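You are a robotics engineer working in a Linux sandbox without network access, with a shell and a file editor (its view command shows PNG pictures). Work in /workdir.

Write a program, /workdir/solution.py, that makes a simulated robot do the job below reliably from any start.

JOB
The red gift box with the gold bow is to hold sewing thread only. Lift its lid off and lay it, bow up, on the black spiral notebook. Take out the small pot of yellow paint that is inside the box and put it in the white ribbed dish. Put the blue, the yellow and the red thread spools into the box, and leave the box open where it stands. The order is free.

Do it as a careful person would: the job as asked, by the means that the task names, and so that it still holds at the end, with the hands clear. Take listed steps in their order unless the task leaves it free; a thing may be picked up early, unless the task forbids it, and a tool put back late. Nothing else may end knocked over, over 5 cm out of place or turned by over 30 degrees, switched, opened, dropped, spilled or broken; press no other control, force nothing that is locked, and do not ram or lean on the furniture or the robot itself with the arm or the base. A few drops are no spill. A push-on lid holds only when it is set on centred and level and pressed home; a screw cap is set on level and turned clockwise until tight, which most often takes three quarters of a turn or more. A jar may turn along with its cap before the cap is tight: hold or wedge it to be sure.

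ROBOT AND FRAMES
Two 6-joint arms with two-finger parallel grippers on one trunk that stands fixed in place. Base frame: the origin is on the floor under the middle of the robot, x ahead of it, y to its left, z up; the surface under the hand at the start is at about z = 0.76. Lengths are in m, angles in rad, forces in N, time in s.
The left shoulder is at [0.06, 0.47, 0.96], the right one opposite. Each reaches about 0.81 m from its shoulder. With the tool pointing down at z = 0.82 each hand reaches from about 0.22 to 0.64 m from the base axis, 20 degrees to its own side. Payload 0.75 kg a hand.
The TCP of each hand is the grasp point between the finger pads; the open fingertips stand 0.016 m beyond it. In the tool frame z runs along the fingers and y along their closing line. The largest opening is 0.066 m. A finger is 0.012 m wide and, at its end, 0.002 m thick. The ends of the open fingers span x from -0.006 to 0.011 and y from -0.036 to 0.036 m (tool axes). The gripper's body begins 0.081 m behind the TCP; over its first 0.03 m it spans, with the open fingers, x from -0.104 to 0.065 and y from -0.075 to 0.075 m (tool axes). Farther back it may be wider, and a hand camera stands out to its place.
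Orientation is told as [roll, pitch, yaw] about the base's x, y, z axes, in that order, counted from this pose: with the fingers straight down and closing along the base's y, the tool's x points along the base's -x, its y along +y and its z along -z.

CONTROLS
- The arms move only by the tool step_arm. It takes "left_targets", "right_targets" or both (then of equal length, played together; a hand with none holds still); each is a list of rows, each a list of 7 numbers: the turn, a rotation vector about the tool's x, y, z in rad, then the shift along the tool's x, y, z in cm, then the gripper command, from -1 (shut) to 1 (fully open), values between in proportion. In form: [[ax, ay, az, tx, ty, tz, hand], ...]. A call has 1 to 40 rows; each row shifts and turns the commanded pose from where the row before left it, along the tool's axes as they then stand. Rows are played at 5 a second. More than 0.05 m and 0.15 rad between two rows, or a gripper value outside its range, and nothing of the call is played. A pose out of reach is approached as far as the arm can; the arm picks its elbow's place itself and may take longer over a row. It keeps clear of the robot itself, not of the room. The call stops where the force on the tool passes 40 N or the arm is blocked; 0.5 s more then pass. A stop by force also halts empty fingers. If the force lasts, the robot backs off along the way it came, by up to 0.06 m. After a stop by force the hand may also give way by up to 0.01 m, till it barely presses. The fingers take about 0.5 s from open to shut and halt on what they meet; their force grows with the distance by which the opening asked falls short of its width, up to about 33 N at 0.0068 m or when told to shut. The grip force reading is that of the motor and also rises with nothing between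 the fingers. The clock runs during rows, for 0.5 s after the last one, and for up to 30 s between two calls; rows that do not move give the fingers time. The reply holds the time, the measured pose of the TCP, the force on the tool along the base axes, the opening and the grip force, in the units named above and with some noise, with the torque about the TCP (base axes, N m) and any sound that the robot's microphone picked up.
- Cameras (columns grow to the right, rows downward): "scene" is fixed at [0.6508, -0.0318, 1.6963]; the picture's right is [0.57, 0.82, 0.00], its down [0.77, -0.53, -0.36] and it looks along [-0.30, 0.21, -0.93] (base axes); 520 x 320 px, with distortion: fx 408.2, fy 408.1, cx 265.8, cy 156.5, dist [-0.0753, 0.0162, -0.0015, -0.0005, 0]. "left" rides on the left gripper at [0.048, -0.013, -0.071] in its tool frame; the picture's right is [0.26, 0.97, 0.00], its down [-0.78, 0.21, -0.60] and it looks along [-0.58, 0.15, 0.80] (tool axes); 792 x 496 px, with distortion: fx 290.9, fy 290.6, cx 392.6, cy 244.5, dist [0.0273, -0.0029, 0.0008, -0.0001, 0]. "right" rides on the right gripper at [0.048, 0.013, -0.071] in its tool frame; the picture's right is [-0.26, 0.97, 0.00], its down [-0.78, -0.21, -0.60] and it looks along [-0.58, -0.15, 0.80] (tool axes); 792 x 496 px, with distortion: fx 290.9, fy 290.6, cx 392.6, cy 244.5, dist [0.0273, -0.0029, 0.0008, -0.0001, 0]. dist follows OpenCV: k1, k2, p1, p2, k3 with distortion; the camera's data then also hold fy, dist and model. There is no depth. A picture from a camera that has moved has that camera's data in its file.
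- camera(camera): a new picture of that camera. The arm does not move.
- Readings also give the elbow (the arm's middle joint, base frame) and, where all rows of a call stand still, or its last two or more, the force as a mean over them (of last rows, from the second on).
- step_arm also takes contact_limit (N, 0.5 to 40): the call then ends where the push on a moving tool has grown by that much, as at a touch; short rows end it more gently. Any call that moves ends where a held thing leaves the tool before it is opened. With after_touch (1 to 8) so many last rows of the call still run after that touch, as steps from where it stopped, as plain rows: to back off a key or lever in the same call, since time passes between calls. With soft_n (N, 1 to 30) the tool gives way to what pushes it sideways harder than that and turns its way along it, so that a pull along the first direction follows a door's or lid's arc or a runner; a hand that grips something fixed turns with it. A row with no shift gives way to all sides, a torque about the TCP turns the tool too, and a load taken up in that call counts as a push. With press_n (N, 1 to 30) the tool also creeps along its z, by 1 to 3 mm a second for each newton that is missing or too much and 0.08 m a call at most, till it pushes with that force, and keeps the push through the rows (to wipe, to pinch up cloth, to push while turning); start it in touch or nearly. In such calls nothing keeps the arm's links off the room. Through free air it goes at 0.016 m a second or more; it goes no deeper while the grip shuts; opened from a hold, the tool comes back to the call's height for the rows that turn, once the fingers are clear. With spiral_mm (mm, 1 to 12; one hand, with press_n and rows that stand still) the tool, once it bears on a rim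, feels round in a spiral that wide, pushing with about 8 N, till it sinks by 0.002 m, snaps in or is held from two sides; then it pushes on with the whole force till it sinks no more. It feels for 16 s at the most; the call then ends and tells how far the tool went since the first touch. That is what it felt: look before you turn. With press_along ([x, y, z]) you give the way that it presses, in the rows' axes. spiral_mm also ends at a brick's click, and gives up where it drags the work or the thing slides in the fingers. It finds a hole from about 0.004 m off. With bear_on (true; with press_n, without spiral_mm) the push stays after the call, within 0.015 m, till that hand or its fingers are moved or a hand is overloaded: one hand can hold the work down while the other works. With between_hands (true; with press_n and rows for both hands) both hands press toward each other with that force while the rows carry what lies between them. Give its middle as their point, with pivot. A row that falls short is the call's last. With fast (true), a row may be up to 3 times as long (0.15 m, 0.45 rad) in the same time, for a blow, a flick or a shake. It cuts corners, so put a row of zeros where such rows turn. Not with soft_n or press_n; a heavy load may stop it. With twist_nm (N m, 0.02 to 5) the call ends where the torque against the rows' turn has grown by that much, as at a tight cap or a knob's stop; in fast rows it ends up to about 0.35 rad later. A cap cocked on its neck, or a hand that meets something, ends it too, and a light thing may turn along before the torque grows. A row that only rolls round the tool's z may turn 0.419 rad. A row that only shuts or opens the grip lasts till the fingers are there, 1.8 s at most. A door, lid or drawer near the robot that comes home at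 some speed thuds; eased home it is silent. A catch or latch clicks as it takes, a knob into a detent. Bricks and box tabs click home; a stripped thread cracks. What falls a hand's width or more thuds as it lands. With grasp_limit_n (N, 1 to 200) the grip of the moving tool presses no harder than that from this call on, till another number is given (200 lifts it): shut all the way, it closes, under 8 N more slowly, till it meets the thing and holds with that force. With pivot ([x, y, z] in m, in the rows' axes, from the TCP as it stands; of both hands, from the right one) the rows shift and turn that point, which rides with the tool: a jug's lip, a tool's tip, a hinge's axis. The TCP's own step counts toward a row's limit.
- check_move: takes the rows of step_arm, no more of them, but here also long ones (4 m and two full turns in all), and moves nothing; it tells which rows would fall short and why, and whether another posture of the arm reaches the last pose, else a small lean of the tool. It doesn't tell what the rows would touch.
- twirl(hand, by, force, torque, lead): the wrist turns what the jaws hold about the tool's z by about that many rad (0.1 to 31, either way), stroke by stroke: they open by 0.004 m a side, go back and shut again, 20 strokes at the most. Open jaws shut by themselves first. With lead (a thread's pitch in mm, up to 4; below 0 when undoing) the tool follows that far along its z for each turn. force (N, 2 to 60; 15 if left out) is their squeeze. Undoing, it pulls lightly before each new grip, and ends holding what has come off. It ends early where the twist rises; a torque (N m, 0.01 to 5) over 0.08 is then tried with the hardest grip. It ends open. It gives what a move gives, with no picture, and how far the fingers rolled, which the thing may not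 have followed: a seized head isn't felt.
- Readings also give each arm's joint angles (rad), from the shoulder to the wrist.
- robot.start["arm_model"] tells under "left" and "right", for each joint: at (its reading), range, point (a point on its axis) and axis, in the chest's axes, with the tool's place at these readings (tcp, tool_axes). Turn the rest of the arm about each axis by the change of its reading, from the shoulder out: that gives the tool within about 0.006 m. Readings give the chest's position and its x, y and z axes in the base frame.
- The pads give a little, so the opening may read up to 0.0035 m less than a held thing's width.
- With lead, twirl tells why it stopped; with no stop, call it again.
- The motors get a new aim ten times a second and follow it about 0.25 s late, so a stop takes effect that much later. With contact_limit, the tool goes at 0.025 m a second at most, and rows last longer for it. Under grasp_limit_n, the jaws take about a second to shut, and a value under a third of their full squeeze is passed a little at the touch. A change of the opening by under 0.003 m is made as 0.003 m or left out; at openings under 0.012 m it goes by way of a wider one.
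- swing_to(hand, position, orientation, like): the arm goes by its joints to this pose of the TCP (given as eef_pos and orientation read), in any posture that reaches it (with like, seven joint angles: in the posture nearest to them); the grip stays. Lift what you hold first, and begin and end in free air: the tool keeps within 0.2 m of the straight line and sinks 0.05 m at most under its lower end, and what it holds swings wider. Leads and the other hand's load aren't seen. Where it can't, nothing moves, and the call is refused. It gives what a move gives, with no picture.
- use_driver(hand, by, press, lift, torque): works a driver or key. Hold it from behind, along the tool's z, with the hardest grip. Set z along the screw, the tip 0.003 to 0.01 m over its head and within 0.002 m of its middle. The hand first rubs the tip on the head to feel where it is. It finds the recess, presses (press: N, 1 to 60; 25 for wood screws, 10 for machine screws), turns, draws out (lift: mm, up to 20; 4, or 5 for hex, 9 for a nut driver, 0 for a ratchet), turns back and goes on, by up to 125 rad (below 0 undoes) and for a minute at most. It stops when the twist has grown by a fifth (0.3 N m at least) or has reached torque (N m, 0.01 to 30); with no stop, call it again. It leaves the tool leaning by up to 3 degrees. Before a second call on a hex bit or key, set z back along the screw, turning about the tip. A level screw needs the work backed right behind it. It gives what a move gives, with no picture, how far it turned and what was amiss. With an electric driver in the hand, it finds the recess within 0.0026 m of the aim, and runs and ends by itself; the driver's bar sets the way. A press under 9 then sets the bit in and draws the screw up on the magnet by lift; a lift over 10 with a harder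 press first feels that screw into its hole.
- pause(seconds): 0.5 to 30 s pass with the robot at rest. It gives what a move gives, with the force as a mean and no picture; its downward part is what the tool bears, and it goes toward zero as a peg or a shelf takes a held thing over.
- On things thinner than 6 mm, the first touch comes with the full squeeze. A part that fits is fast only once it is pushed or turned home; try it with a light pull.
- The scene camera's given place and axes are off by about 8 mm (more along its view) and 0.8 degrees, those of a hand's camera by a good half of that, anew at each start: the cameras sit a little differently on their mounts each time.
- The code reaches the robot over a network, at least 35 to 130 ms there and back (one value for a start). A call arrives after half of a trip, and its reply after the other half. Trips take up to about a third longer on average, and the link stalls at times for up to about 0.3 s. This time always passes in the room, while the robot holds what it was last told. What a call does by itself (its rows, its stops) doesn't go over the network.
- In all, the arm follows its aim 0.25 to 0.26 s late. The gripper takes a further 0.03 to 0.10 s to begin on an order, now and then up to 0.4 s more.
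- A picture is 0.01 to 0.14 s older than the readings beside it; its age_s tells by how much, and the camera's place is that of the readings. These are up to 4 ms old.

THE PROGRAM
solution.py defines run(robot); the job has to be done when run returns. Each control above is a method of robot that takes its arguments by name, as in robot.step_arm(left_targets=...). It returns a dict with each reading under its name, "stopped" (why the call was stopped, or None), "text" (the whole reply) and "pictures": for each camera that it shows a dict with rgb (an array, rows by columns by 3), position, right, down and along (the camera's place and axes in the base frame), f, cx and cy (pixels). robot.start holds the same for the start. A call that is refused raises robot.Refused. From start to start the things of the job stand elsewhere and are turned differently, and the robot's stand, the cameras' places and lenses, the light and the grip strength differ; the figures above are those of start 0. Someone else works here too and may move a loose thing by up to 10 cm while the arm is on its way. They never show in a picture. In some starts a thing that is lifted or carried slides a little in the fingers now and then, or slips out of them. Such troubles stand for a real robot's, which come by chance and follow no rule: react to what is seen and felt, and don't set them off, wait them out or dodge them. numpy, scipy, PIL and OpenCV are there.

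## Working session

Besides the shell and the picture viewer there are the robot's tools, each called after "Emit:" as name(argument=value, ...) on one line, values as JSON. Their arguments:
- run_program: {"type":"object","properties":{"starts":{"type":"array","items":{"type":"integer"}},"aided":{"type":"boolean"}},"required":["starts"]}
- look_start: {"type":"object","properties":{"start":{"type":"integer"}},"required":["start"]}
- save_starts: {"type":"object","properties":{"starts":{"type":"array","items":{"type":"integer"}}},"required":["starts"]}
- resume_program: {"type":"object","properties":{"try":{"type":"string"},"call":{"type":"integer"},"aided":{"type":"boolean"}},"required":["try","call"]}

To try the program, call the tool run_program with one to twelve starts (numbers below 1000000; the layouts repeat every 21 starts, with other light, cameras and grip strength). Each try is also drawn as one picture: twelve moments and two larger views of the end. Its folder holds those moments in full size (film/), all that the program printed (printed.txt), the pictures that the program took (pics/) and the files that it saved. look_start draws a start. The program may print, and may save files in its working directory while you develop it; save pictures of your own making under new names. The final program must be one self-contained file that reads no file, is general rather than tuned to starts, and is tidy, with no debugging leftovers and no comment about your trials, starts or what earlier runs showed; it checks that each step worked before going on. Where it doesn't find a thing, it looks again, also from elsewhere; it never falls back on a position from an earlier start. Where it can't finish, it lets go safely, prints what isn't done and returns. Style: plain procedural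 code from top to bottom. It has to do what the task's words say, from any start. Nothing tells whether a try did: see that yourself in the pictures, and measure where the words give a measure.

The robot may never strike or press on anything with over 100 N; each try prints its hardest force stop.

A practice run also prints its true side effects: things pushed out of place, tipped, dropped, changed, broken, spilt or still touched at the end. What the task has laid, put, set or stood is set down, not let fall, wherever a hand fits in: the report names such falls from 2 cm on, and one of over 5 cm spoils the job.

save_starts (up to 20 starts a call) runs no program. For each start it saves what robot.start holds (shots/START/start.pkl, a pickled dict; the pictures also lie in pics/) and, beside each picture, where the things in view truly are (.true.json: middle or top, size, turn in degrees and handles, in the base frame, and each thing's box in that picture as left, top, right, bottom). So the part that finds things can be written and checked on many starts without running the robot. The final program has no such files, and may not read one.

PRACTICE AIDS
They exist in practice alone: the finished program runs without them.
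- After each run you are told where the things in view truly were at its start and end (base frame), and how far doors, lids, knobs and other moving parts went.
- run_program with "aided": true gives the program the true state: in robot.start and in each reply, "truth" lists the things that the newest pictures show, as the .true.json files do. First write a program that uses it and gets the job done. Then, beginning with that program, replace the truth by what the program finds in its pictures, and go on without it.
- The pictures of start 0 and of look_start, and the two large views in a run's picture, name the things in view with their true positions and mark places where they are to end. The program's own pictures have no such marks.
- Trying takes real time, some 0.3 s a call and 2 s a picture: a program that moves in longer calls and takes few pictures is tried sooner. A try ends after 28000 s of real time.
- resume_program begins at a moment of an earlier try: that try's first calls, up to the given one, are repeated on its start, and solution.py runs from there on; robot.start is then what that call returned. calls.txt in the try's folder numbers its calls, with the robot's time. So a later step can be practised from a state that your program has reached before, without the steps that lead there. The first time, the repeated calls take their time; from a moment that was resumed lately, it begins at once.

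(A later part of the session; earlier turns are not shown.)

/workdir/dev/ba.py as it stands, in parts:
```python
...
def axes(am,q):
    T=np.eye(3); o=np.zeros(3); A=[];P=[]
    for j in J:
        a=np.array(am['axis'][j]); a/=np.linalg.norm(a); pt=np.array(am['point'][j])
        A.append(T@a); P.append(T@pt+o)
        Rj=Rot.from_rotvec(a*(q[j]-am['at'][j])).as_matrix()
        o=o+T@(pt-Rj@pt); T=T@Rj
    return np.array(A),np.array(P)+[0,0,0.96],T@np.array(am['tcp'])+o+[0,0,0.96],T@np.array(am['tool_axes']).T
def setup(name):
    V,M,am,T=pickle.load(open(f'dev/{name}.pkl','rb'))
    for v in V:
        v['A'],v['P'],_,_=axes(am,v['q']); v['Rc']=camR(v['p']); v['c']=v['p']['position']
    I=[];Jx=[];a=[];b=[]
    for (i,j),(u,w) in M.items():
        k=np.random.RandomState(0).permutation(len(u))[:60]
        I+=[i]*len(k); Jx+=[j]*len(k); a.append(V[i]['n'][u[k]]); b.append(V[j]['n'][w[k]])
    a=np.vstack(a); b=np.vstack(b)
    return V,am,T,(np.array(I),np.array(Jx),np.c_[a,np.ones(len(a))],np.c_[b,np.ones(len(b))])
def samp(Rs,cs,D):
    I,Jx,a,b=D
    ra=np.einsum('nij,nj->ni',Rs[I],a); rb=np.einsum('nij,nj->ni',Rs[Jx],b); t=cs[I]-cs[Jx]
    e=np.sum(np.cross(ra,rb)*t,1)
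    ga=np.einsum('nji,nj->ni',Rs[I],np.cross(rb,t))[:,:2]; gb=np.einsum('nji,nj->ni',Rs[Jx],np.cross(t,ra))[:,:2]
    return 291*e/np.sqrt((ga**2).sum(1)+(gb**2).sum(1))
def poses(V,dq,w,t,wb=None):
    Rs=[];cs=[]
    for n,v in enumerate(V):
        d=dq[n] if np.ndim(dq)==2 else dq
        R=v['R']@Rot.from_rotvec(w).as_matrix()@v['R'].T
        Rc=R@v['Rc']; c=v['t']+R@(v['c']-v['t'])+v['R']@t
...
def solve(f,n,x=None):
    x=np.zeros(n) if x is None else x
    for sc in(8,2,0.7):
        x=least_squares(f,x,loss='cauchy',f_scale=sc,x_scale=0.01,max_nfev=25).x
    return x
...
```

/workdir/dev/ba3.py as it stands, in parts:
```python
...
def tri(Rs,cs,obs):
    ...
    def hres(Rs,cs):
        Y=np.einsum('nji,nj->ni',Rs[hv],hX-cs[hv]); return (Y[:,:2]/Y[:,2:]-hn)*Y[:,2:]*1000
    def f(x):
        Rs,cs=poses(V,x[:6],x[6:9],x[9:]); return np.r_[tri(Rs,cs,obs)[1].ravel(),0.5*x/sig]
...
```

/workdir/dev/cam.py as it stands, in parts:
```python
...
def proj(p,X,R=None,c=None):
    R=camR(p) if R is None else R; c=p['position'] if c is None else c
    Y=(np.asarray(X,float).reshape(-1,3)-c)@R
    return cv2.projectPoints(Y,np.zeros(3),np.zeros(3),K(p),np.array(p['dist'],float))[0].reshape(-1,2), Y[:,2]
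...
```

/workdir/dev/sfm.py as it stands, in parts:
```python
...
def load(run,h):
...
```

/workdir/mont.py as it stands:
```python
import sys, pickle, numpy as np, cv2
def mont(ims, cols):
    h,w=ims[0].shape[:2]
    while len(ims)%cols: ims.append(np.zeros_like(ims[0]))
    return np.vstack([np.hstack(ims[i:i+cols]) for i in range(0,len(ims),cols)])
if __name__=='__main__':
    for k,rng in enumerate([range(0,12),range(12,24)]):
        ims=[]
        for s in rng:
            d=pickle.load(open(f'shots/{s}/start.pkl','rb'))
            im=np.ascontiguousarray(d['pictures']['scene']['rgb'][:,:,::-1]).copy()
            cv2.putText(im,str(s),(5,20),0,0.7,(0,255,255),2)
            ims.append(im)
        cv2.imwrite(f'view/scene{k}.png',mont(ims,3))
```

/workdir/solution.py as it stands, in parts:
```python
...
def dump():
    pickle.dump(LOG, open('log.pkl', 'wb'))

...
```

```bash
cd /workdir; python3 - <<'E'
s=open('dev/ba3.py').read()
i=s.index('    def f(x):')
s=s[:i]+'''
    for v in V:
        A,P=v['A'],v['P']
        ms=[(1,0.79,P[1]+0.7*(P[2]-P[1])),(2,0.32,P[2]+0.35*(P[4]-P[2])),(3,0.41,P[2]+0.85*(P[4]-P[2])),(4,0.115,P[4]+v['R'][:,2]*.045),(5,0.7,v['t']+v['R']@[-0.012,0,-0.095])]
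        v['tau']=np.array([sum(m*A[j]@np.cross(c-P[j],[0,0,-9.81]) for k,m,c in ms if k>=j) for j in range(6)])
    tau=np.array([v['tau'] for v in V])
    if name==sys.argv[1]: print(tau.min(0),tau.max(0))
    for label,extra in [('offs',np.r_[[1e-6]*4,[1e-6]*3,[1e-6]*2]),('sag',np.r_[[.01,.01,.05,.05],[1e-6]*3,[1e-6]*2]),('sag+base',np.r_[[.01,.01,.05,.05],[.01]*3,[.01]*2])]:
        sg=np.r_[np.radians(2),np.radians([1.5,1.5]),sig[3:],extra]
        def ps(x):
            Rs,cs=poses(V,x[:6]+tau*np.r_[0,x[12:16],0],x[6:9],x[9:12]); Q=Rot.from_rotvec([x[19],x[20],0]).as_matrix()
            return Q@Rs,(cs-V[0]['P'][1])@Q.T+V[0]['P'][1]+x[16:19]
        def f(x):
            Rs,cs=ps(x); return np.r_[tri(Rs,cs,obs)[1].ravel(),0.5*x/sg,hres(Rs,cs).ravel()]
        y=least_squares(f,np.r_[x,np.zeros(9)],loss='cauchy',f_scale=0.7,x_scale=sg,max_nfev=25); c=y.cost; y=y.x
        Rs,cs=ps(y); X,r=tri(Rs,cs,obs)
        print(name,label,'cost %.1f'%c,'holes',np.percentile(abs(hres(Rs,cs)),[50,80,95]).round(2),np.degrees(y[:9]).round(2),(y[9:12]*1e3).round(1),'sag deg/Nm',np.degrees(y[12:16]).round(2),(y[16:19]*1e3).round(1),np.degrees(y[19:]).round(2))
        print('     z',np.histogram(X[:,2],np.arange(.750,.78,.002))[0])
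'''
open('dev/ba4.py','w').write(s)
E
time python3 dev/ba4.py 007_start2_left 007_start2_right 007_start19_left 007_start19_right 007_start6_left 007_start6_right
```

```text
[ 0.          3.03163051  3.28475041 -0.08003655  0.01977244 -0.0147846 ] [ 0.         10.17897964  4.26769296  0.07943367  0.53912358  0.01897897]
007_start2_left offs cost 436.9 holes [1.6  2.76 3.9 ] [-0.62  0.59 -0.25  4.29 -2.17 -7.84  0.15  0.32 -0.06] [2.  1.8 2.2] sag deg/Nm [ 0. -0.  0. -0.] [-0.  0.  0.] [0. 0.]
     z [54 84 44 41 26 24 19 10 13 16  7 12 14 15  8]
007_start2_left sag cost 431.5 holes [1.4  2.02 3.26] [-0.69  0.28  0.    4.28 -2.12 -7.72  0.12  0.31  0.04] [2.  1.7 1. ] sag deg/Nm [ 0.02 -0.02  0.37 -0.16] [-0.  0. -0.] [0. 0.]
     z [24 79 65 44 33 26 22 18 10  8 19 10 14 14 12]
007_start2_left sag+base cost 416.8 holes [0.15 0.25 0.31] [-1.39  0.2   0.01  4.29 -2.08 -7.71  0.13  0.3   0.06] [2.  1.7 1.1] sag deg/Nm [ 0.02 -0.04  0.21 -0.13] [-8.8  2.6 -1.5] [-0.26 -0.32]
     z [ 3  3 10 19 42 96 51 38 28 25 24 21  8  9  9]
007_start2_right offs cost 151.1 holes [1.18 1.72 2.02] [-0.7  -0.21  0.13  1.41  1.02  5.47  0.03  0.67  0.46] [ 1.9  5.9 -1. ] sag deg/Nm [-0. -0. -0. -0.] [0. 0. 0.] [ 0. -0.]
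     z [ 0  2  2  3 11 34 63 36 25 17 16  9 10  6  5]
007_start2_right sag cost 143.6 holes [0.35 0.73 1.01] [-0.73  0.51  0.07  1.51  1.12  5.51  0.08  0.66  0.43] [ 2.4  5.7 -2.1] sag deg/Nm [-0.04 -0.12 -1.35 -0.09] [0. 0. 0.] [ 0. -0.]
     z [ 0  3  3  3 11 42 63 30 24 19 12 11  6  7  8]
007_start2_right sag+base cost 130.4 holes [0.17 0.31 0.37] [-0.58  0.25 -0.01  1.54  0.8   5.65  0.07  0.69  0.27] [2.  5.7 0.6] sag deg/Nm [-0.01  0.06 -0.61  0.07] [3.9 0.4 4.7] [0.14 0.15]
     z [ 4  0  4 10 32 54 53 23 18 10 10  6  3 10  5]
007_start19_left offs cost 412.7 holes [1.4  3.48 4.59] [-2.14  0.16  0.13  4.17  1.7  -2.5  -0.03  0.47 -7.29] [1.8 1.2 6.2] sag deg/Nm [ 0. -0.  0. -0.] [ 0. -0.  0.] [-0. -0.]
     z [39 72 76 52 33 19 35 21 23 65 11  7  6  9  6]
007_start19_left sag cost 406.3 holes [1.16 2.81 3.72] [-2.18 -0.08  0.37  4.17  1.94 -3.   -0.03  0.43 -7.8 ] [1.8 1.2 5.9] sag deg/Nm [ 0.01 -0.09  0.4   0.08] [ 0. -0.  0.] [-0. -0.]
     z [ 7 26 74 76 49 39 27 31 21 23 65 13 10  4  8]
007_start19_left sag+base cost 394.5 holes [0.08 0.2  0.33] [-1.39  0.1   0.33  4.17  1.82 -2.46 -0.03  0.44 -7.25] [1.7 1.3 6.6] sag deg/Nm [ 0.01 -0.07  0.61  0.11] [6.  2.4 3.8] [-0.04 -0.16]
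     z [ 4  8 19 52 74 66 44 29 22 31 27 55 24 10  8]
007_start19_right offs cost 111.3 holes [0.59 1.14 1.63] [ 1.53  0.22 -0.05 -3.74 -0.93  2.08 -0.36 -0.43  0.11] [-2.2  2.  -5.1] sag deg/Nm [-0. -0. -0.  0.] [ 0.  0. -0.] [0. 0.]
     z [ 1  1  2  8 23 29 29 12 13  7 16  9  6  8  7]
007_start19_right sag cost 110.5 holes [0.4  0.95 1.61] [ 1.52  0.41 -0.09 -3.69 -0.9   2.09 -0.34 -0.46  0.08] [-1.9  1.9 -5. ] sag deg/Nm [-0.01 -0.03 -0.38  0.07] [ 0.  0. -0.] [0. 0.]
     z [ 1  1  1 10 31 20 30 13 11  9 15  8  5 11  6]
007_start19_right sag+base cost 105.5 holes [0.17 0.25 0.45] [ 1.1   0.06  0.12 -3.73 -0.84  2.1  -0.37 -0.49  0.06] [-1.9  1.8 -6.8] sag deg/Nm [ 0.   -0.04  0.04 -0.12] [-3.   3.8 -2.6] [-0.13  0.01]
     z [ 1  1  2  5 28 28 27 16 10  8 16  8  5 10  8]
007_start6_left offs cost 376.4 holes [1.33 2.42 3.41] [ 0.44  0.45 -0.37  0.4  -0.94  0.82 -0.47 -0.09  1.78] [ 2.1 -6.3 -2.9] sag deg/Nm [ 0.  0. -0.  0.] [-0.  0. -0.] [0. 0.]
     z [  9  14  35 104  87  41  22  24  32  38  47  17   6   7  11]
007_start6_left sag cost 374.3 holes [1.15 2.13 3.04] [ 0.43  0.29 -0.36  0.39 -1.    1.69 -0.47 -0.07  2.65] [ 2.2 -6.3 -3.2] sag deg/Nm [ 0.01  0.04 -0.17 -0.09] [-0.  0. -0.] [0. 0.]
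     z [ 8 13 25 99 92 46 24 25 32 31 60 12 10  7 11]
007_start6_left sag+base cost 359.0 holes [0.17 0.24 0.31] [-0.01  0.15 -0.31  0.4  -0.92 -0.28 -0.48 -0.07  0.68] [ 2.  -6.4 -3.4] sag deg/Nm [ 0.01  0.01 -0.33 -0.09] [-4.6 -0.2  3.2] [0.24 0.18]
     z [ 7  9 17 58 92 73 42 24 19 31 21 66 16  4 10]
007_start6_right offs cost 205.4 holes [1.4  2.26 2.67] [ 1.42  0.65 -0.45 -4.63  0.67  7.16 -0.01  0.39 -3.54] [ 3.5  3.8 -0.5] sag deg/Nm [-0. -0.  0. -0.] [0. 0. 0.] [ 0. -0.]
     z [ 2  7 11 44 87 39 21 12  9 12 11  7 15  7 12]
007_start6_right sag cost 201.2 holes [1.01 2.25 2.51] [ 1.43  0.8  -0.09 -4.61  0.74  3.92 -0.04  0.4  -0.29] [ 3.3  3.8 -1.8] sag deg/Nm [-0.   -0.13 -0.04 -0.11] [0. 0. 0.] [ 0. -0.]
     z [ 4  6  6 30 96 43 22 15 10 13  5  8 12 13 11]
007_start6_right sag+base cost 187.7 holes [0.13 0.22 0.37] [ 1.43  0.96 -0.28 -4.54  0.63 13.24  0.    0.42 -9.62] [ 3.9  3.2 -0.8] sag deg/Nm [-0.   -0.04 -0.09 -0.1 ] [1.9 3.2 1. ] [-0.11 -0.21]
     z [ 3  7 13 38 95 37 21 14 10  8  8 11 13 12  6]
real	0m25.619s
user	0m45.974s
sys	0m0.288s
```

```bash
cd /workdir; cat > dev/fing.py <<'E'
from ba import *
from mont import mont
ims=[]
for name,w,t in [('007_start2_left',[.13,.3,.06],[2,1.7,1.1]),('007_start6_left',[-.48,-.07,.68],[2,-6.4,-3.4]),('007_start19_right',[-.37,-.49,.06],[-1.9,1.8,-6.8])]:
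    V,am,T,D=setup(name)
    Rs,cs=poses(V,np.zeros(6),np.radians(w),np.array(t)/1000)
    v=V[0]; Rc=v['R'].T@Rs[0]; c=v['R'].T@(cs[0]-v['t'])
    im=np.median([u['p']['rgb'] for u in V],axis=0).astype('uint8')
    im=(255*(im/255.)**0.45).astype('uint8')
    for sgn in(-1,1):
        s=6.; xs=(np.arange(int(85*s))/s-40)/1000; zs=(np.arange(int(100*s))/s-75)/1000
        X,Z=np.meshgrid(xs,zs)
        uv,z=proj(v['p'],np.c_[X.ravel(),sgn*.033+0*X.ravel(),Z.ravel()],Rc,c)
        o=cv2.remap(im[:,:,::-1].copy(),uv.reshape(*X.shape,2).astype('f'),None,cv2.INTER_CUBIC); ov=o.copy()
        for k in range(-40,50,10): cv2.line(ov,(int((k+40)*s),0),(int((k+40)*s),999),(0,255,255) if k else (0,0,255),1)
        for k in range(-70,30,10): cv2.line(ov,(0,int((k+75)*s)),(999,int((k+75)*s)),(0,255,255) if k else (0,0,255),1)
        ims.append(cv2.addWeighted(o,.7,ov,.3,0))
cv2.imwrite('view/a.png',mont([ims[i] for i in (0,2,4,1,3,5)],3))
E
python3 dev/fing.py
```

```text
(no output)
```

View /workdir/view/a.png

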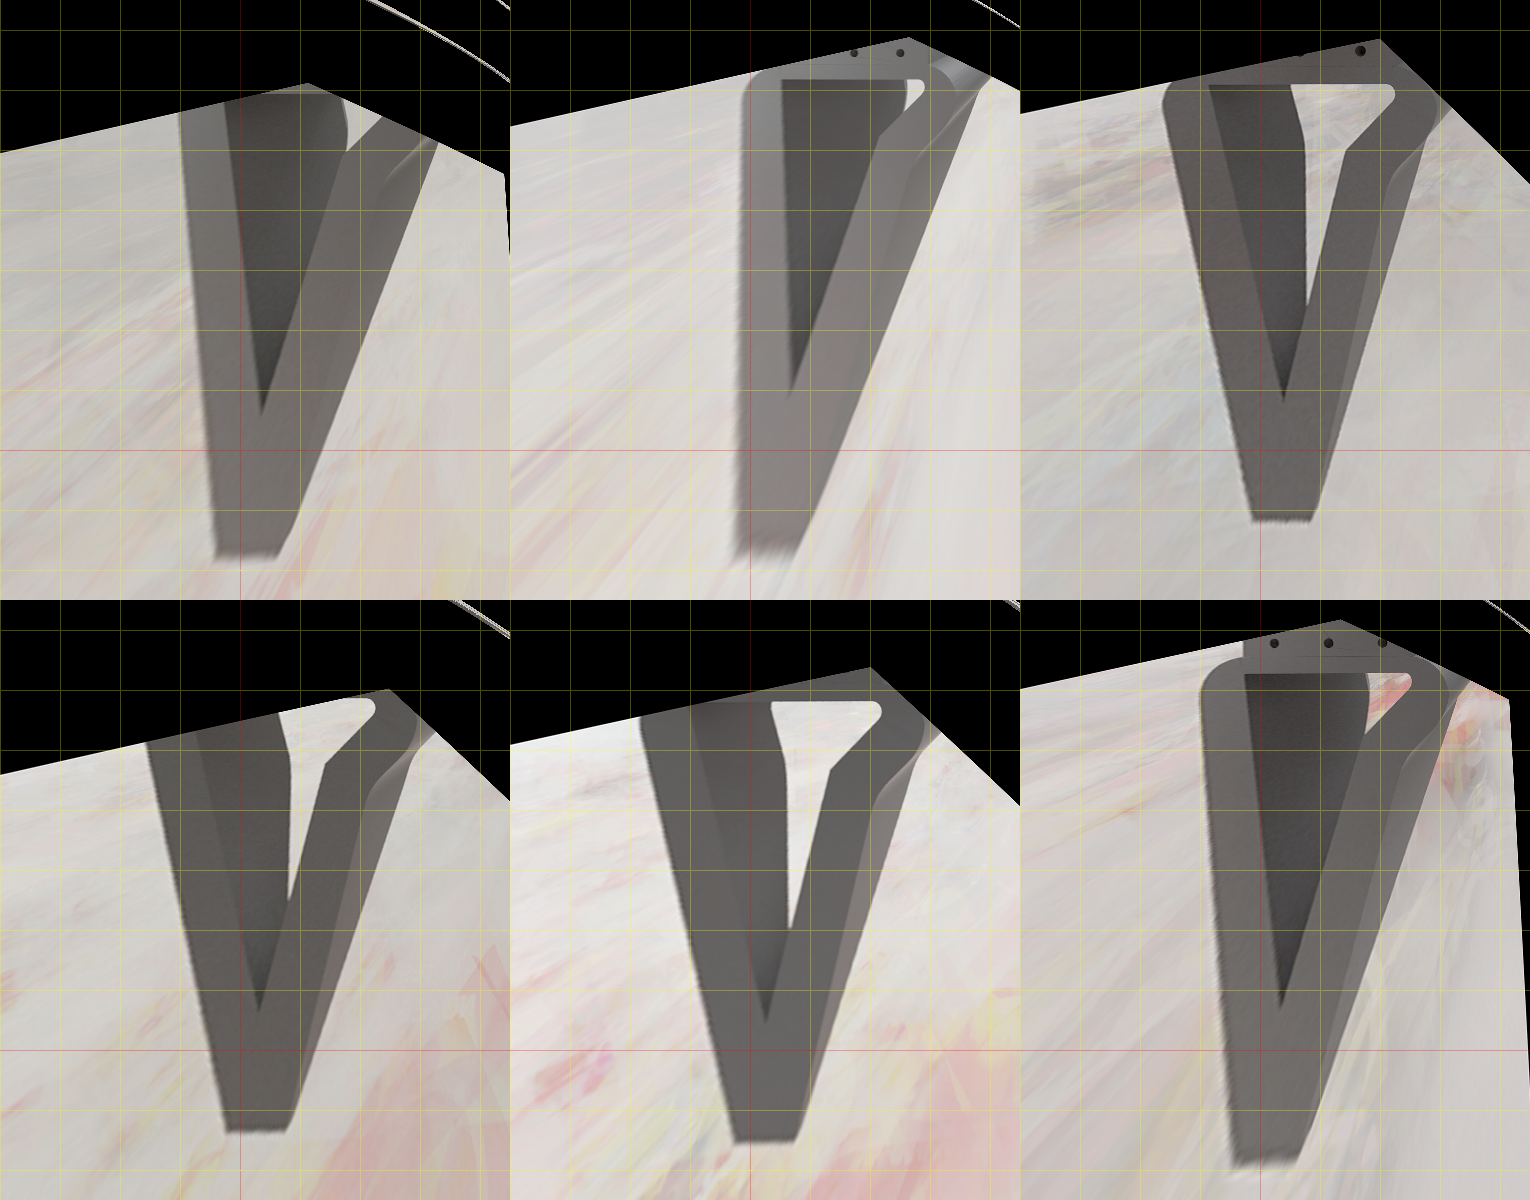

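```bash
cd /workdir; cat > dev/fric.py <<'E'
from ba import *
np.set_printoptions(suppress=True,linewidth=200,precision=2)
def ik(am,p,R,q):
    q=q.copy()
    for i in range(20):
        A,P,t,Q=axes(am,q)
        Jm=np.r_[np.cross(A,t-P).T,A.T]
        e=np.r_[p-t,Rot.from_matrix(R@Q.T).as_rotvec()]
        q[J]+=np.linalg.solve(Jm.T@Jm+1e-8*np.eye(6),Jm.T@e)
    return q
for run in sys.argv[1:]:
    L=pickle.load(open(f'runs/{run}/log.pkl','rb'))
    prev={h:np.array(L[0][h+'_joint angles']) for h in('left','right')}
    for i,d in enumerate(L):
        if 'cmd' in d:
            h,p,R=d['cmd']; am=L[0]['arm_model'][h]
            e=L[i+1] if L[i+1]['tag']=='zero' else d
            q=np.array(e[h+'_joint angles']); qc=ik(am,p,R,q)
            _,_,t,Q=axes(am,q)
            print(h[0],'move',np.degrees(q-prev[h])[J].round(0),'lag',np.degrees(qc-q)[J],'creep',np.degrees(q-d[h+'_joint angles'])[J].round(1),'fk',((t-e[h+'_eef_pos'])*1e3).round(1))
            prev[h]=q
E
python3 dev/fric.py 007_start2
```

```text
r move [ -6.   3.   6.   0. -11.  -7.] lag [-0.04  0.47  0.28 -0.07 -0.23  0.25] creep [ 0.   0.   0.3  0.  -0.3 -0.2] fk [ 0.1 -0.2 -0.1]
r move [ -0.   4.  12.   0. -17.  -0.] lag [ 0.08  0.69  0.6  -0.13 -0.43  0.42] creep [ 0.   0.   0.2  0.  -0.3  0. ] fk [0.3 0.5 0.8]
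r move [  0.  11. -18.  -0.   7. -44.] lag [ 0.26  0.76 -0.82 -0.1   0.54 -0.1 ] creep [ 0.   0.  -0.1  0.   0.   0. ] fk [-0.2  0.2  0.1]
r move [-12.  -1.  11.   0.  -8. -12.] lag [-0.12 -1.49  0.22 -0.4   0.03  0.16] creep [ 0.   0.   0.1  0.  -0.1 -0.1] fk [-0.4  0.4  0.4]
r move [ -0. -11.   3.   0.  -2.  45.] lag [ 0.28 -1.63  0.57 -0.65 -0.34  0.45] creep [ 0.  -0.1  0.  -0.1  0.   0.3] fk [-0.2  0.  -0.5]
r move [  1.   6.   3.  -0. -21. -44.] lag [ 0.18  0.49  0.36 -0.58 -0.15  0.45] creep [ 0.   0.   0.2  0.  -0.3 -0.1] fk [-0.1  0.2 -0.1]
r move [ -1.  14. -23.   0.   4.   4.] lag [-0.    0.64 -0.87 -0.57  0.35  0.63] creep [-0.1  0.3 -0.5  0.   0.1  0. ] fk [ 0.5 -0.4  0.2]
r move [-10.  -7.  12.   0.  21.  50.] lag [ 0.02 -1.71  0.45 -0.65  0.23  0.76] creep [ 0.  -0.1  0.1  0.1  0.1  0. ] fk [0.2 0.3 0.5]
r move [  0.  -0.   0.  -0.   0. -49.] lag [ 0.02 -1.54  0.16 -0.57  0.25  0.17] creep [ 0.   0.   0.   0.   0.  -0.1] fk [-0.   0.7 -0.3]
r move [ 30.   4. -10.  -1.   5.   0.] lag [ 0.04  0.65 -0.66  0.    0.14  0.21] creep [ 0.1  0.   0.  -0.1  0.   0. ] fk [-0.5  0.2 -0.4]
r move [ 0.  0. -0. -0.  0. 50.] lag [ 0.04  0.53 -0.31  0.15  0.    0.41] creep [0.  0.  0.  0.  0.  0.1] fk [-0.1 -0.1  0. ]
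r move [ 0. -0. -9.  0. 12. 50.] lag [ 0.04 -1.69 -0.39 -0.07 -0.02  0.62] creep [ 0.  -0.1 -0.1  0.   0.2  0. ] fk [ 0.2 -0.5  0.3]
r move [ -33.  -51.   63.    0.  -14. -102.] lag [ 0.23 -0.7   0.37 -0.57  0.4   0.38] creep [-0.3 -0.1  0.   0.   0.2 -0.3] fk [0.4 0.3 0.5]
l move [ -8.  -1.  12.   0. -10.  -8.] lag [ 0.03 -1.3   0.4  -0.14 -0.41 -0.01] creep [-0.1 -0.2  0.3  0.1 -0.1 -0.1] fk [-0.4  0.  -0. ]
l move [ -0.   2.  10.   0. -14. -30.] lag [ 0.15  0.82  0.22 -0.16 -0.23  0.19] creep [ 0.   0.   0.1  0.  -0.1 -0.3] fk [0.1 0.1 0.1]
l move [  9.  14. -20.   0.   7.   9.] lag [ 0.11  0.52 -0.35 -0.15  0.36  0.15] creep [ 0.1  0.3 -0.4 -0.1  0.1  0. ] fk [ 0.3 -0.1  0.4]
l move [  5.   9.  -5.  -0.  -3. -14.] lag [ 0.14  0.71 -0.5   0.18 -0.02 -0.17] creep [ 0.   0.1 -0.2  0.  -0.1  0. ] fk [ 0.3 -0.4  0.7]
l move [ 0.  0. -1.  0.  0. 50.] lag [ 0.08  0.3   0.04  0.22 -0.05  0.02] creep [ 0.   0.   0.   0.  -0.1  0.1] fk [-0.1 -0.2  0.3]
l move [  0.  -2.  -8.   0.  12. -90.] lag [ 0.09 -1.56 -0.62  0.15  0.53  0.01] creep [ 0.   0.  -0.1  0.   0.1 -0.1] fk [-0.3  0.3 -0.1]
l move [-11.  -3.  -3.   0.   6.  33.] lag [-0.06 -1.71 -0.23  0.12  0.12  0.51] creep [-0.1 -0.1  0.   0.   0.   0.1] fk [0.3 0.4 0.1]
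l move [-5.  6. -9.  0. -8. -4.] lag [-0.19  0.04  0.55 -0.   -0.89 -0.25] creep [ 0.   0.3 -0.5  0.   0.   0. ] fk [ 0.2 -0.1  0.6]
l move [-1.  6. -3.  0. -3. -1.] lag [-0.04  0.29 -0.1  -0.   -0.55 -0.05] creep [-0.1  0.1 -0.1  0.   0.   0. ] fk [0.1 0.3 0.2]
l move [  0.  -2.   8.   0. -10. -45.] lag [-0.03 -1.89  0.26 -0.04 -0.14  0.07] creep [ 0.  -0.1  0.1  0.   0.  -0.2] fk [0.2 0.3 0.2]
l move [ 0. -0.  0.  0. -0. 90.] lag [-0.05 -1.77 -0.02 -0.14  0.26  0.18] creep [ 0.   0.   0.   0.  -0.1  0.1] fk [ 0.2 -0.3  0.1]
l move [ 0. -0. -0.  0.  0. 40.] lag [-0.05 -1.73  0.24 -0.12 -0.18  0.01] creep [0.  0.  0.  0.  0.  0.5] fk [-0.1 -0.1  0.1]
l move [  0.  -9.  19.  -0. -25. -85.] lag [-0.16 -1.84  0.49 -0.12 -0.44 -0.15] creep [ 0.  -0.1  0.1  0.1  0.  -0.1] fk [-0.4 -0.3  0.3]
l move [  6.  17. -30.  -0.   4.   6.] lag [ 0.07  0.09  0.27  0.17 -0.41 -0.16] creep [ 0.   0.2 -0.5  0.   0.1  0.1] fk [0.1 0.  0.6]
l move [  0.  13. -12.   0.   1.   0.] lag [-0.03 -0.43  1.12  0.17 -1.49 -0.21] creep [ 0.   0.2 -0.3  0.   0.   0. ] fk [-0.4  0.  -0.2]
l move [  5. -19.  22.  -0.   6.   5.] lag [ 0.09 -2.14  0.49  0.29 -0.03  0.14] creep [ 0.  -0.1  0.2  0.   0.1  0. ] fk [-0.4  0.  -0.9]
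l move [  4.   6.   2.   0. -10.  -5.] lag [ 0.01  0.3   0.4   0.29 -0.37 -0.31] creep [ 0.   0.   0.5  0.2 -0.6 -0.3] fk [-0.2 -0.2  0.2]
l move [-10. -18.   7.   0.  32. -10.] lag [-0.33 -1.58  0.22 -0.12  0.14 -0.02] creep [0.  0.  0.  0.  0.4 0. ] fk [-0.4 -0.2  0.3]
l move [-23. -10.  20.   1.  -1. -57.] lag [-0.04 -1.62  0.69 -0.73 -0.06 -0.05] creep [-0.1  0.   0.1  0.   0.1 -0.1] fk [-0.2  0.1 -0.1]
l move [  0.   5.   8.   0. -15.  -0.] lag [-0.04  0.49  0.52 -0.73 -0.46  0.13] creep [ 0.   0.   0.1  0.  -0.2  0. ] fk [ 0.2 -0.4  0.5]
l move [ 0.  0.  0. -0. -0. 70.] lag [-0.05  0.16  0.17 -0.4  -0.02  0.31] creep [ 0.   0.   0.  -0.1  0.   0.1] fk [-0.3  0.1 -0.5]
l move [  0.  -7. -14.   0.  23.   0.] lag [-0.05 -1.22 -0.85 -0.4   0.54  0.19] creep [ 0.   0.  -0.2  0.   0.3  0. ] fk [-0.2  0.  -0.6]
l move [ -3. -32.  36.  -0.  -5.  -3.] lag [ 0.16 -0.42 -0.2  -0.28  0.63  0.35] creep [ 0.  -0.2  0.3  0.   0.   0. ] fk [-0.1  0.3 -0.3]
```

```bash
cd /workdir; df -h . | tail -1; mkdir -p src; cat > src/10_head.py <<'E'
"""Open the red gift box, move its paint pot to the dish and put the three thread spools into it.

Both arms first calibrate themselves from their own pictures. Things are then found by laying
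their known outlines over the hand cameras' pictures. Every move of a thing is planned against a
model of the hand, looked at from close up, and checked afterwards.

Lengths are in m and angles in rad. A pose is a 4 x 4 matrix in the base frame.
"""
import itertools
from types import SimpleNamespace

import cv2
import numpy as np
from scipy.optimize import least_squares
from scipy.spatial.transform import Rotation

UP = np.array([0.0, 0.0, 1.0])
DOWN = np.diag([-1.0, 1.0, -1.0])
TABLE = 0.76
WIDEST = 0.066
WRIST_BEHIND_TCP = 0.2
WRIST_REACH = 0.592
JOINTS = [0, 1, 3, 4, 5, 6]
FRICTION = np.radians([0.1, 1.0, 0.45, 0.2, 0.3, 0.15])

# How far off an arm may be: its six joints, its base's tilt and place, its camera's axes and place.
ERROR_SPREAD = np.r_[np.radians([1.2, 0.5, 0.5, 3.0, 2.0, 4.0, 0.25, 0.25]), [0.004] * 3,
                     np.radians([0.4] * 3), [0.004] * 3]


class Trouble(Exception):
    """A step did not go as planned."""


# ---------------------------------------------------------------- geometry

def turn(vector):
    return cv2.Rodrigues(np.asarray(vector, float))[0]


def turn_between(start, end):
    return Rotation.from_matrix(end[:3, :3] @ start[:3, :3].T).as_rotvec()


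def frame(rotation=np.eye(3), position=(0.0, 0.0, 0.0)):
    pose = np.eye(4)
    pose[:3, :3], pose[:3, 3] = rotation, position
    return pose


def shifted(pose, by):
    return frame(pose[:3, :3], pose[:3, 3] + by)


def apply(poses, points):
    return points @ np.swapaxes(poses[..., :3, :3], -1, -2) + poses[..., None, :3, 3]


def unit(vectors):
    return vectors / (np.linalg.norm(vectors, axis=-1, keepdims=True) + 1e-12)


def wrap(angle):
    return (angle + np.pi) % (2 * np.pi) - np.pi


def hand_pose(position, yaw, tilt=0.0):
    """The fingers close along a level line and point down, tilted toward the heading yaw."""
    return frame(turn(yaw * UP) @ turn([0.0, -tilt, 0.0]) @ DOWN, position)


E
cat > src/20_arm.py <<'E'
# ---------------------------------------------------------------- arms

def make_arm(start, name):
    model = start["arm_model"][name]
    chest = np.array(start["chest position"])
    points = np.array(model["point"])[JOINTS] + chest
    axes = Rotation.from_matrix(np.array(model["tool_axes"]).T).as_matrix()
    return SimpleNamespace(
        name=name, side=1 if name == "left" else -1, shoulder=points[1], points=points,
        axes=unit(np.array(model["axis"])[JOINTS]), at=np.array(model["at"])[JOINTS],
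        home=frame(axes, model["tcp"] + chest), error=np.zeros(len(ERROR_SPREAD)),
        slack=np.zeros(6), grip=1.0, balance=np.ones(3))


def kinematics(arm, joints, error=np.zeros(len(ERROR_SPREAD))):
    """The tool's pose and its Jacobian at these joint readings."""
    tilt = turn([error[6], error[7], 0.0])
    link = frame(tilt, arm.shoulder - tilt @ arm.shoulder + error[8:11])
    axes, points = [], []
    for axis, point, angle in zip(arm.axes, arm.points, joints - arm.at + error[:6]):
        axes.append(link[:3, :3] @ axis)
        points.append(link[:3, :3] @ point + link[:3, 3])
        rotation = turn(axis * angle)
        link = link @ frame(rotation, point - rotation @ point)
    tool = link @ arm.home
    return tool, np.vstack([np.cross(axes, tool[:3, 3] - points).T, np.transpose(axes)])


def joints_for(arm, pose, joints, error=np.zeros(len(ERROR_SPREAD))):
    for _ in range(6):
        tool, jacobian = kinematics(arm, joints, error)
        miss = np.r_[pose[:3, 3] - tool[:3, 3], turn_between(tool, pose)]
        step = np.linalg.solve(jacobian.T @ jacobian + 1e-5 * np.eye(6), jacobian.T @ miss)
        joints = joints + np.clip(step, -0.2, 0.2)
    return joints


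def take_readings(cell, reply):
    for arm in cell.arms:
        rotation = Rotation.from_euler("xyz", reply[arm.name + "_orientation"]).as_matrix() @ DOWN
        read = frame(rotation, reply[arm.name + "_eef_pos"])
        arm.joints = joints_for(arm, read, np.array(reply[arm.name + "_joint angles"])[JOINTS])
        arm.width = reply[arm.name + "_width"]


def tool_pose(arm):
    return kinematics(arm, arm.joints, arm.error)[0]


def lean_and_yaw(arm, pose):
    """An orientation as a lean off the vertical and a yaw that the wrist reaches without unwinding."""
    across = np.cross(-UP, pose[:3, 2])
    lean = unit(across) * np.arctan2(np.linalg.norm(across), -pose[2, 2])
    level = turn(-lean) @ pose[:3, :3] @ DOWN
    dx, dy, _ = pose[:3, 3] - WRIST_BEHIND_TCP * pose[:3, 2] - arm.shoulder
    bearing = np.arctan2(dy, dx)
    return lean, bearing + wrap(np.arctan2(level[1, 0], level[0, 0]) - bearing)


def poses_between(arm, start, end, step):
    (lean0, yaw0), (lean1, yaw1) = lean_and_yaw(arm, start), lean_and_yaw(arm, end)
    way = end[:3, 3] - start[:3, 3]
    count = int(max(np.linalg.norm(way) / step, (np.linalg.norm(lean1 - lean0) + abs(yaw1 - yaw0)) / 0.1)) + 1
    return [frame(turn(lean0 + t * (lean1 - lean0)) @ turn((yaw0 + t * (yaw1 - yaw0)) * UP) @ DOWN,
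                  start[:3, 3] + t * way) for t in np.arange(1, count + 1) / count]


def play(cell, arm, rows):
    for first in range(0, len(rows), 40):
        reply = cell.robot.step_arm(**{arm.name + "_targets": rows[first:first + 40]})
        take_readings(cell, reply)
        if reply["stopped"]:
            raise Trouble(f"the {arm.name} arm stopped: {reply['stopped']}")


def still_rows(arm, count):
    return [[0.0] * 6 + [arm.grip]] * count


def move(cell, arm, end, step=0.025, rest=1):
    """Go straight to a true pose. A joint that reverses gets its friction's dead band added."""
    joints, rows = arm.joints, []
    aim = kinematics(arm, joints + arm.slack)[0]
    for pose in poses_between(arm, tool_pose(arm), end, step):
        before, joints = joints, joints_for(arm, pose, joints, arm.error)
        arm.slack = np.clip(arm.slack + 4 * (joints - before), -FRICTION, FRICTION)
        last, aim = aim, kinematics(arm, joints + arm.slack)[0]
        change = np.linalg.inv(last) @ aim
        rotation, shift = Rotation.from_matrix(change[:3, :3]).as_rotvec(), change[:3, 3]
        parts = int(max(np.linalg.norm(rotation) / 0.145, np.linalg.norm(shift) / 0.048)) + 1
        rows += [[*(rotation / parts).tolist(), *(100 * shift / parts).tolist(), arm.grip]] * parts
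    play(cell, arm, rows + still_rows(arm, rest))


def miss(arm, pose):
    return np.linalg.norm(tool_pose(arm)[:3, 3] - pose[:3, 3])


def settle(cell, arm, pose, tolerance=0.001):
    for _ in range(4):
        if miss(arm, pose) < tolerance:
            return
        move(cell, arm, pose)


def set_opening(cell, arm, width):
    arm.grip = float(np.clip(2 * width / WIDEST - 1, -1, 1))
    play(cell, arm, still_rows(arm, 3))


E
cat > src/30_cal.py <<'E'
# ---------------------------------------------------------------- pictures and calibration

def take_view(cell, arm):
    """A picture of the arm's camera, freed of lens distortion."""
    picture = cell.robot.camera(camera=arm.name)["pictures"][arm.name]
    lens = np.array([[picture["f"], 0, picture["cx"]], [0, picture.get("fy", picture["f"]), picture["cy"]], [0, 0, 1]])
    axes = Rotation.from_matrix(np.transpose([picture["right"], picture["down"], picture["along"]])).as_matrix()
    rgb = cv2.undistort(np.ascontiguousarray(picture["rgb"]), lens, np.array(picture.get("dist", [0] * 5), float))
    mount = np.linalg.inv(kinematics(arm, arm.joints)[0]) @ frame(axes, picture["position"])
    return SimpleNamespace(arm=arm, rgb=rgb, lens=lens, joints=arm.joints, width=arm.width, mount=mount)


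def camera_pose(view, error):
    mount = frame(turn(error[11:14]) @ view.mount[:3, :3], view.mount[:3, 3] + error[14:17])
    return kinematics(view.arm, view.joints, error)[0] @ mount


def features(view):
    grey = cv2.cvtColor(view.rgb, cv2.COLOR_RGB2GRAY)
    grey = np.clip(grey * (160 / max(np.percentile(grey, 80), 1)), 0, 255).astype(np.uint8)
    fingers = cv2.morphologyEx((grey < 45).astype(np.uint8), cv2.MORPH_OPEN, np.ones((15, 15), np.uint8))
    free = 1 - cv2.dilate(fingers, np.ones((9, 9), np.uint8))
    spots, codes = cv2.SIFT_create(1500, contrastThreshold=0.015).detectAndCompute(grey, free)
    if len(spots) < 2:
        return np.zeros((0, 3)), np.zeros((0, 128))
    rays = np.array([[*spot.pt, 1.0] for spot in spots]) @ np.linalg.inv(view.lens).T
    return rays, np.sqrt(codes / codes.sum(1, keepdims=True))


def shared_rays(first, second):
    """The rays of the features that two pictures share."""
    if min(len(first[0]), len(second[0])) < 15:
        return np.zeros((0, 2, 3))
    apart = np.sqrt(np.maximum(2 - 2 * first[1] @ second[1].T, 0))
    nearest, two = apart.argmin(1), np.partition(apart, 1, axis=1)
    sure = (two[:, 0] < 0.8 * two[:, 1]) & (apart.argmin(0)[nearest] == np.arange(len(nearest)))
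    pairs = np.stack([first[0][sure], second[0][nearest[sure]]], axis=1)
    if len(pairs) < 15:
        return pairs[:0]
    good = cv2.findEssentialMat(pairs[:, 0, :2].copy(), pairs[:, 1, :2].copy(), np.eye(3),
                                cv2.USAC_MAGSAC, 0.999, 0.004)[1]
    return pairs[good[:, 0] > 0] if good is not None and good.sum() >= 12 else pairs[:0]


def calibrate(cell, views):
    """Find the arms' errors with which the rays of shared features meet; tell how many then do."""
    found = [features(view) for view in views]
    links, rays = [], []
    for i, j in itertools.combinations(range(len(views)), 2):
        pairs = cell.random.permutation(shared_rays(found[i], found[j]))[:80]
        links += [(i, j)] * len(pairs)
        rays += list(pairs)
    if not links:
        return 0
    links, rays = np.array(links), np.array(rays)

    def errors(scaled):
        return dict(zip((arm.name for arm in cell.arms), scaled.reshape(2, -1) * ERROR_SPREAD))

    def pixels_off(scaled):
        cameras = np.array([camera_pose(view, errors(scaled)[view.arm.name]) for view in views])[links]
        ways = np.einsum("nkij,nkj->nki", cameras[:, :, :3, :3], rays)
        normals = np.cross(ways[:, ::-1], (cameras[:, 0, :3, 3] - cameras[:, 1, :3, 3])[:, None])
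        slopes = np.einsum("nkji,nkj->nki", cameras[:, :, :3, :2], normals)
        return views[0].lens[0, 0] * np.sum(ways[:, 0] * normals[:, 0], 1) / np.linalg.norm(slopes, axis=(1, 2))

    def residuals(scaled, soft):
        off = pixels_off(scaled)
        return np.r_[np.sign(off) * np.sqrt(np.log1p((off / soft) ** 2)), scaled]

    scaled = np.zeros(2 * len(ERROR_SPREAD))
    for soft in (12.0, 4.0, 1.5, 0.6):
        scaled = least_squares(residuals, scaled, args=(soft,), max_nfev=10).x
    for arm in cell.arms:
        arm.error = errors(scaled)[arm.name]
    met = links[np.abs(pixels_off(scaled)) < 1.0]
    owners = np.array([view.arm.side for view in views])[met].sum(1)
    return min(np.sum(owners == kind) for kind in (-2, 0, 2))


E
cat > dev/wrap.py <<'E'


# ================= development wrapper =================
import pickle as _pickle, time as _time, traceback as _tb
_LOG = []
def _keep(name, args, r):
    d = {k: v for k, v in r.items() if k != 'pictures'}
    d['pictures'] = {c: {k: v for k, v in p.items() if k != 'rgb'} for c, p in (r.get('pictures') or {}).items()}
    _LOG.append((name, args, d))
class _Robot:
    def __init__(s, r):
        s.r = r; s.start = r.start; s.Refused = r.Refused; _keep('start', {}, r.start)
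    def __getattr__(s, name):
        def f(**kw):
            r = getattr(s.r, name)(**kw); _keep(name, kw, r); return r
        return f
_run = run
_print = print
_LINES = []
def print(*a, **k):
    _LINES.append(f'[{len(_LOG)-1}] ' + ' '.join(map(str, a)))
def run(robot):
    try:
        _run(_Robot(robot))
    except BaseException:
        _LINES.append(_tb.format_exc()); _print(_tb.format_exc()[-600:]); raise
    finally:
        _pickle.dump(_LOG, open('log.pkl', 'wb'))
        open('notes.txt', 'w').write('\n'.join(_LINES) + '\n')
        _print('\n'.join(l for l in _LINES if ' . ' not in l)[-500:])
E
cat > dev/exp_survey.py <<'E'
SURVEY = [((0.24, 0.14, 1.03), 0, 0), ((0.30, 0.00, 1.02), -25, 0), ((0.40, 0.10, 1.00), 25, 0), ((0.46, 0.14, 0.98), 55, 12),
          ((0.40, 0.16, 0.96), 5, 28), ((0.42, 0.32, 0.96), 65, 15), ((0.36, 0.30, 1.02), -10, -10)]

def survey_pose(arm, position, yaw, tilt):
    return hand_pose(np.multiply(position, [1, arm.side, 1]), -arm.side * np.radians(yaw), np.radians(tilt))

def run(robot):
    cell = SimpleNamespace(robot=robot, arms=[make_arm(robot.start, n) for n in ('left', 'right')], random=np.random.default_rng(0))
    take_readings(cell, robot.start)
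    left, right = cell.arms
    views = []
    move(cell, left, survey_pose(left, (0.26, 0.40, 1.03), 0, 0))
    for arm in (right, left):
        for s in SURVEY:
            move(cell, arm, survey_pose(arm, *s), step=0.04, rest=4)
            views.append(take_view(cell, arm))
        move(cell, arm, survey_pose(arm, (0.26, 0.40, 1.03), 0, 0), step=0.04)
    print(calibrate(cell, views))
    for a in cell.arms: print(np.round(a.error / ERROR_SPREAD, 1))
    if TURNTABLE:
        move(cell, left, hand_pose((0.30, 0.2, 1.0), 0))
        move(cell, right, hand_pose((0.33,-0.15,1.04), np.pi/2, 0.6))
        move(cell, right, hand_pose((0.30,-0.03,0.93), np.pi/2, 1.15))
        for z in (0.89, 0.96):
          for yaw in list(range(-180, 91, 22))[::1 if z < 0.9 else -2]:
            move(cell, left, hand_pose((0.30,0.15,z), np.radians(yaw)), rest=4)
            take_view(cell, right)
E
(cat src/[123]0*.py; echo "TURNTABLE=True"; cat dev/exp_survey.py dev/wrap.py) > solution.py
```

```text
/dev/vda        252G  2.0G   80G   3% /
```

Emit:
run_program(starts=[2], aided=true)

```text
start 2: the program ran to its end; ended at 138 s after 74 calls; force stops 0; side effects: none; picture: runs/008_start2/film.png
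truly, at the start (base frame, m): box lid middle [0.5, 0.1, 0.857], turned -90.0 degrees; sketchbook middle [0.364, 0.314, 0.766], turned -10.0 degrees; bead dish top [0.55, -0.04, 0.768], turned -90.0 degrees; thread spool middle [0.456, -0.065, 0.781], turned -104.0 degrees; thread spool middle [0.427, -0.12, 0.781], turned 80.0 degrees; thread spool middle [0.387, -0.059, 0.781], turned 44.0 degrees; spare gift box middle [0.5, 0.1, 0.808], turned -90.0 degrees; moss bag middle [0.339, -0.25, 0.77]; bead dish middle [0.55, -0.04, 0.783], turned -90.0 degrees; display base middle [0.55, -0.135, 0.766], turned -90.0 degrees; silicone finger cap middle [0.548, 0.407, 0.767], turned 161.0 degrees
truly, at the end (base frame, m): box lid middle [0.5, 0.1, 0.857], turned -90.0 degrees; sketchbook middle [0.364, 0.314, 0.766], turned -10.0 degrees; bead dish top [0.55, -0.04, 0.768], turned -90.0 degrees; thread spool middle [0.456, -0.065, 0.781], turned -104.0 degrees; thread spool middle [0.427, -0.12, 0.781], turned 80.0 degrees; thread spool middle [0.387, -0.059, 0.781], turned 44.0 degrees; spare gift box middle [0.5, 0.1, 0.808], turned -90.0 degrees; moss bag middle [0.339, -0.25, 0.77]; bead dish middle [0.55, -0.04, 0.783], turned -90.0 degrees; display base middle [0.55, -0.135, 0.766], turned -90.0 degrees; silicone finger cap middle [0.548, 0.407, 0.767], turned 161.0 degrees; silicone finger cap middle [0.6, 0.423, 0.767], turned -137.0 degrees
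truly, parts that move: doll head turns from 0 (shut) to 90 (open) degrees: 0 at the start, 0 to 0 on the way, 0 at the end; glue gun trigger turns from 0 (shut) to 17 (open) degrees: -0 at the start, -0 to -0 on the way, -0 at the end; glue gun switch slides from 0 (shut) to 8 (open) mm: 8 at the start, 8 to 8 on the way, 8 at the end; glue gun stand turns from 70 (shut) to 0 (open) degrees: 0 at the start, 0 to 0 on the way, 0 at the end
[31] 339
[31] [-0.5  0.2 -0.3  1.4 -1.1 -1.9 -0.4  0.  -0.1  0.6  0.   0.3  0.5  0.2
  0.2  0.5  0.6]
[31] [-1.  -0.3  0.6  0.5  0.5  1.5  0.3 -0.   0.1 -0.6 -0.  -0.1  1.8  0.
  0.2  1.5 -0.3]
```

```bash
cd /workdir; cat > dev/lib.py <<'E'
import sys, glob, os, pickle, re
sys.path.insert(0,'/workdir')
from mont import mont
for _f in sorted(glob.glob('/workdir/src/*.py')): exec(compile(open(_f).read(), _f, 'exec'))
np.set_printoptions(suppress=True, linewidth=200, precision=4)
def load_log(run):
    L=pickle.load(open(f'/workdir/runs/{run}/log.pkl','rb'))
    files=sorted(glob.glob(f'/workdir/runs/{run}/pics/*.png'),key=lambda f:int(os.path.basename(f).split('_')[0]))
    files=[f for f in files if not os.path.basename(f).startswith('000_')]
    k=0
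    for name,args,d in L:
        if name=='camera':
            for c,p in d['pictures'].items():
                assert files[k].endswith(c+'.png'); p['file']=files[k]; k+=1
    return L
class End(BaseException): pass
class Replay:
    class Refused(Exception): pass
    def __init__(s,L): s.L=L; s.i=0; s.start=L[0][2]
    def __getattr__(s,name):
        def f(**kw):
            s.i+=1
            if s.i>=len(s.L) or s.L[s.i][0]!=name: raise End(f'diverged at {s.i}: wanted {name}')
            d=s.L[s.i][2]
            for p in d['pictures'].values(): p['rgb']=cv2.imread(p['file'])[:,:,::-1]
            return d
        return f
def all_views(run):
    L=load_log(run); robot=Replay(L)
    cell=SimpleNamespace(robot=robot, arms=[make_arm(robot.start, n) for n in ('left', 'right')], random=np.random.default_rng(0))
    take_readings(cell,robot.start); V=[]
    for i,(name,args,d) in enumerate(L):
        if name=='camera':
            robot.i=i-1; v=take_view(cell,cell.arms[args['camera']=='right']); v.call=i; v.truth=d.get('truth'); v.all_joints=[a.joints for a in cell.arms]; V.append(v)
        elif 'left_eef_pos' in d: take_readings(cell,d)
    return cell,V,L
def pix(v,T,X):
    Y=apply(np.linalg.inv(T),X); return (Y@v.lens.T)[...,:2]/Y[...,2:]
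E
cat > dev/carve.py <<'E'
from lib import *
cell,V,L=all_views('008_start2')
print(calibrate(cell,V[:14]))
left,right=cell.arms
g=np.mgrid[-120:80:1.5,-100:100:1.5,-130:25:1.5].reshape(3,-1).T/1000
cnt=np.zeros(len(g)); seen=np.zeros(len(g))
own=np.max([cv2.cvtColor(v.rgb,cv2.COLOR_RGB2GRAY) for v in V[7-7:7]],axis=0)<70
own=cv2.dilate(own.astype('uint8'),np.ones((5,5)))>0
ims=[]
for v in V[14:]:
    C=np.linalg.inv(kinematics(left,v.all_joints[0],left.error)[0])@camera_pose(v,right.error)
    uv=np.round(pix(v,C,g)).astype(int)
    ok=(uv[:,0]>0)&(uv[:,0]<791)&(uv[:,1]>0)&(uv[:,1]<495)
    u=np.clip(uv,0,[791,495]); gray=cv2.cvtColor(v.rgb,cv2.COLOR_RGB2GRAY)
    cnt+=ok&(gray[u[:,1],u[:,0]]>105)&~own[u[:,1],u[:,0]]
    v.C=C
occ=(cnt<=0).reshape(134,134,104)
pickle.dump([(v.rgb,v.lens,v.C) for v in V[14:]],open('dev/turntable.pkl','wb'))
def show(a):
    im=cv2.resize((a*255).astype('uint8'),None,fx=5,fy=5,interpolation=cv2.INTER_NEAREST); return cv2.cvtColor(im,cv2.COLOR_GRAY2BGR)
A=show(occ.any(1).T); B=show(occ.any(0).T)
for im,x0 in((A,-120),(B,-100)):
    for k in range(-120,110,10): cv2.line(im,(int((k-x0)/1.5*5+2),0),(int((k-x0)/1.5*5+2),999),(0,160,0) if k%50 else (0,0,255))
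    for k in range(-130,30,10): cv2.line(im,(0,int((k+130)/1.5*5+2)),(999,int((k+130)/1.5*5+2)),(0,160,0) if k%50 else (0,0,255))
cv2.imwrite('view/a.png',np.hstack([A,B]))
G=g.reshape(134,134,104,3)
for k in range(96,28,-4):
    s=''
    for sg in(-1,1):
        P=G[:,:,k][occ[:,:,k]]*1e3; P=P[(P[:,1]*sg>26)&(abs(P[:,0])<40)]
        if len(P): s+=f' | x {P[:,0].min():.0f}..{P[:,0].max():.0f} y {P[:,1].min():.0f}..{P[:,1].max():.0f}'
    print(round(G[0,0,k,2]*1e3,1),s)
E
python3 dev/carve.py
```

```text
339
14.0  | x 0..6 y -34..-34 | x 0..2 y 34..35
8.0  | x -3..9 y -37..-34 | x -3..8 y 34..38
2.0  | x -6..10 y -40..-36 | x -6..10 y 35..41
-4.0  | x -8..10 y -43..-36 | x -8..12 y 35..44
-10.0  | x -10..12 y -44..-36 | x -10..12 y 35..47
-16.0  | x -12..14 y -48..-36 | x -12..14 y 36..50
-22.0  | x -15..16 y -50..-37 | x -15..15 y 36..52
-28.0  | x -18..16 y -54..-37 | x -16..16 y 36..54
-34.0  | x -20..18 y -56..-37 | x -20..18 y 38..58
-40.0  | x -22..21 y -60..-38 | x -21..22 y 38..59
-46.0  | x -24..26 y -60..-38 | x -24..26 y 40..60
-52.0  | x -26..27 y -60..-40 | x -26..27 y 40..60
-58.0  | x -22..24 y -64..-40 | x -24..21 y 38..64
-64.0  | x -18..18 y -64..-40 | x -18..18 y 38..64
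-70.0  | x -21..39 y -72..-40 | x -21..21 y 38..70
-76.0  | x -21..38 y -76..-26 | x -24..21 y 28..76
-82.0  | x -20..28 y -76..-26 | x -28..24 y 28..76
```

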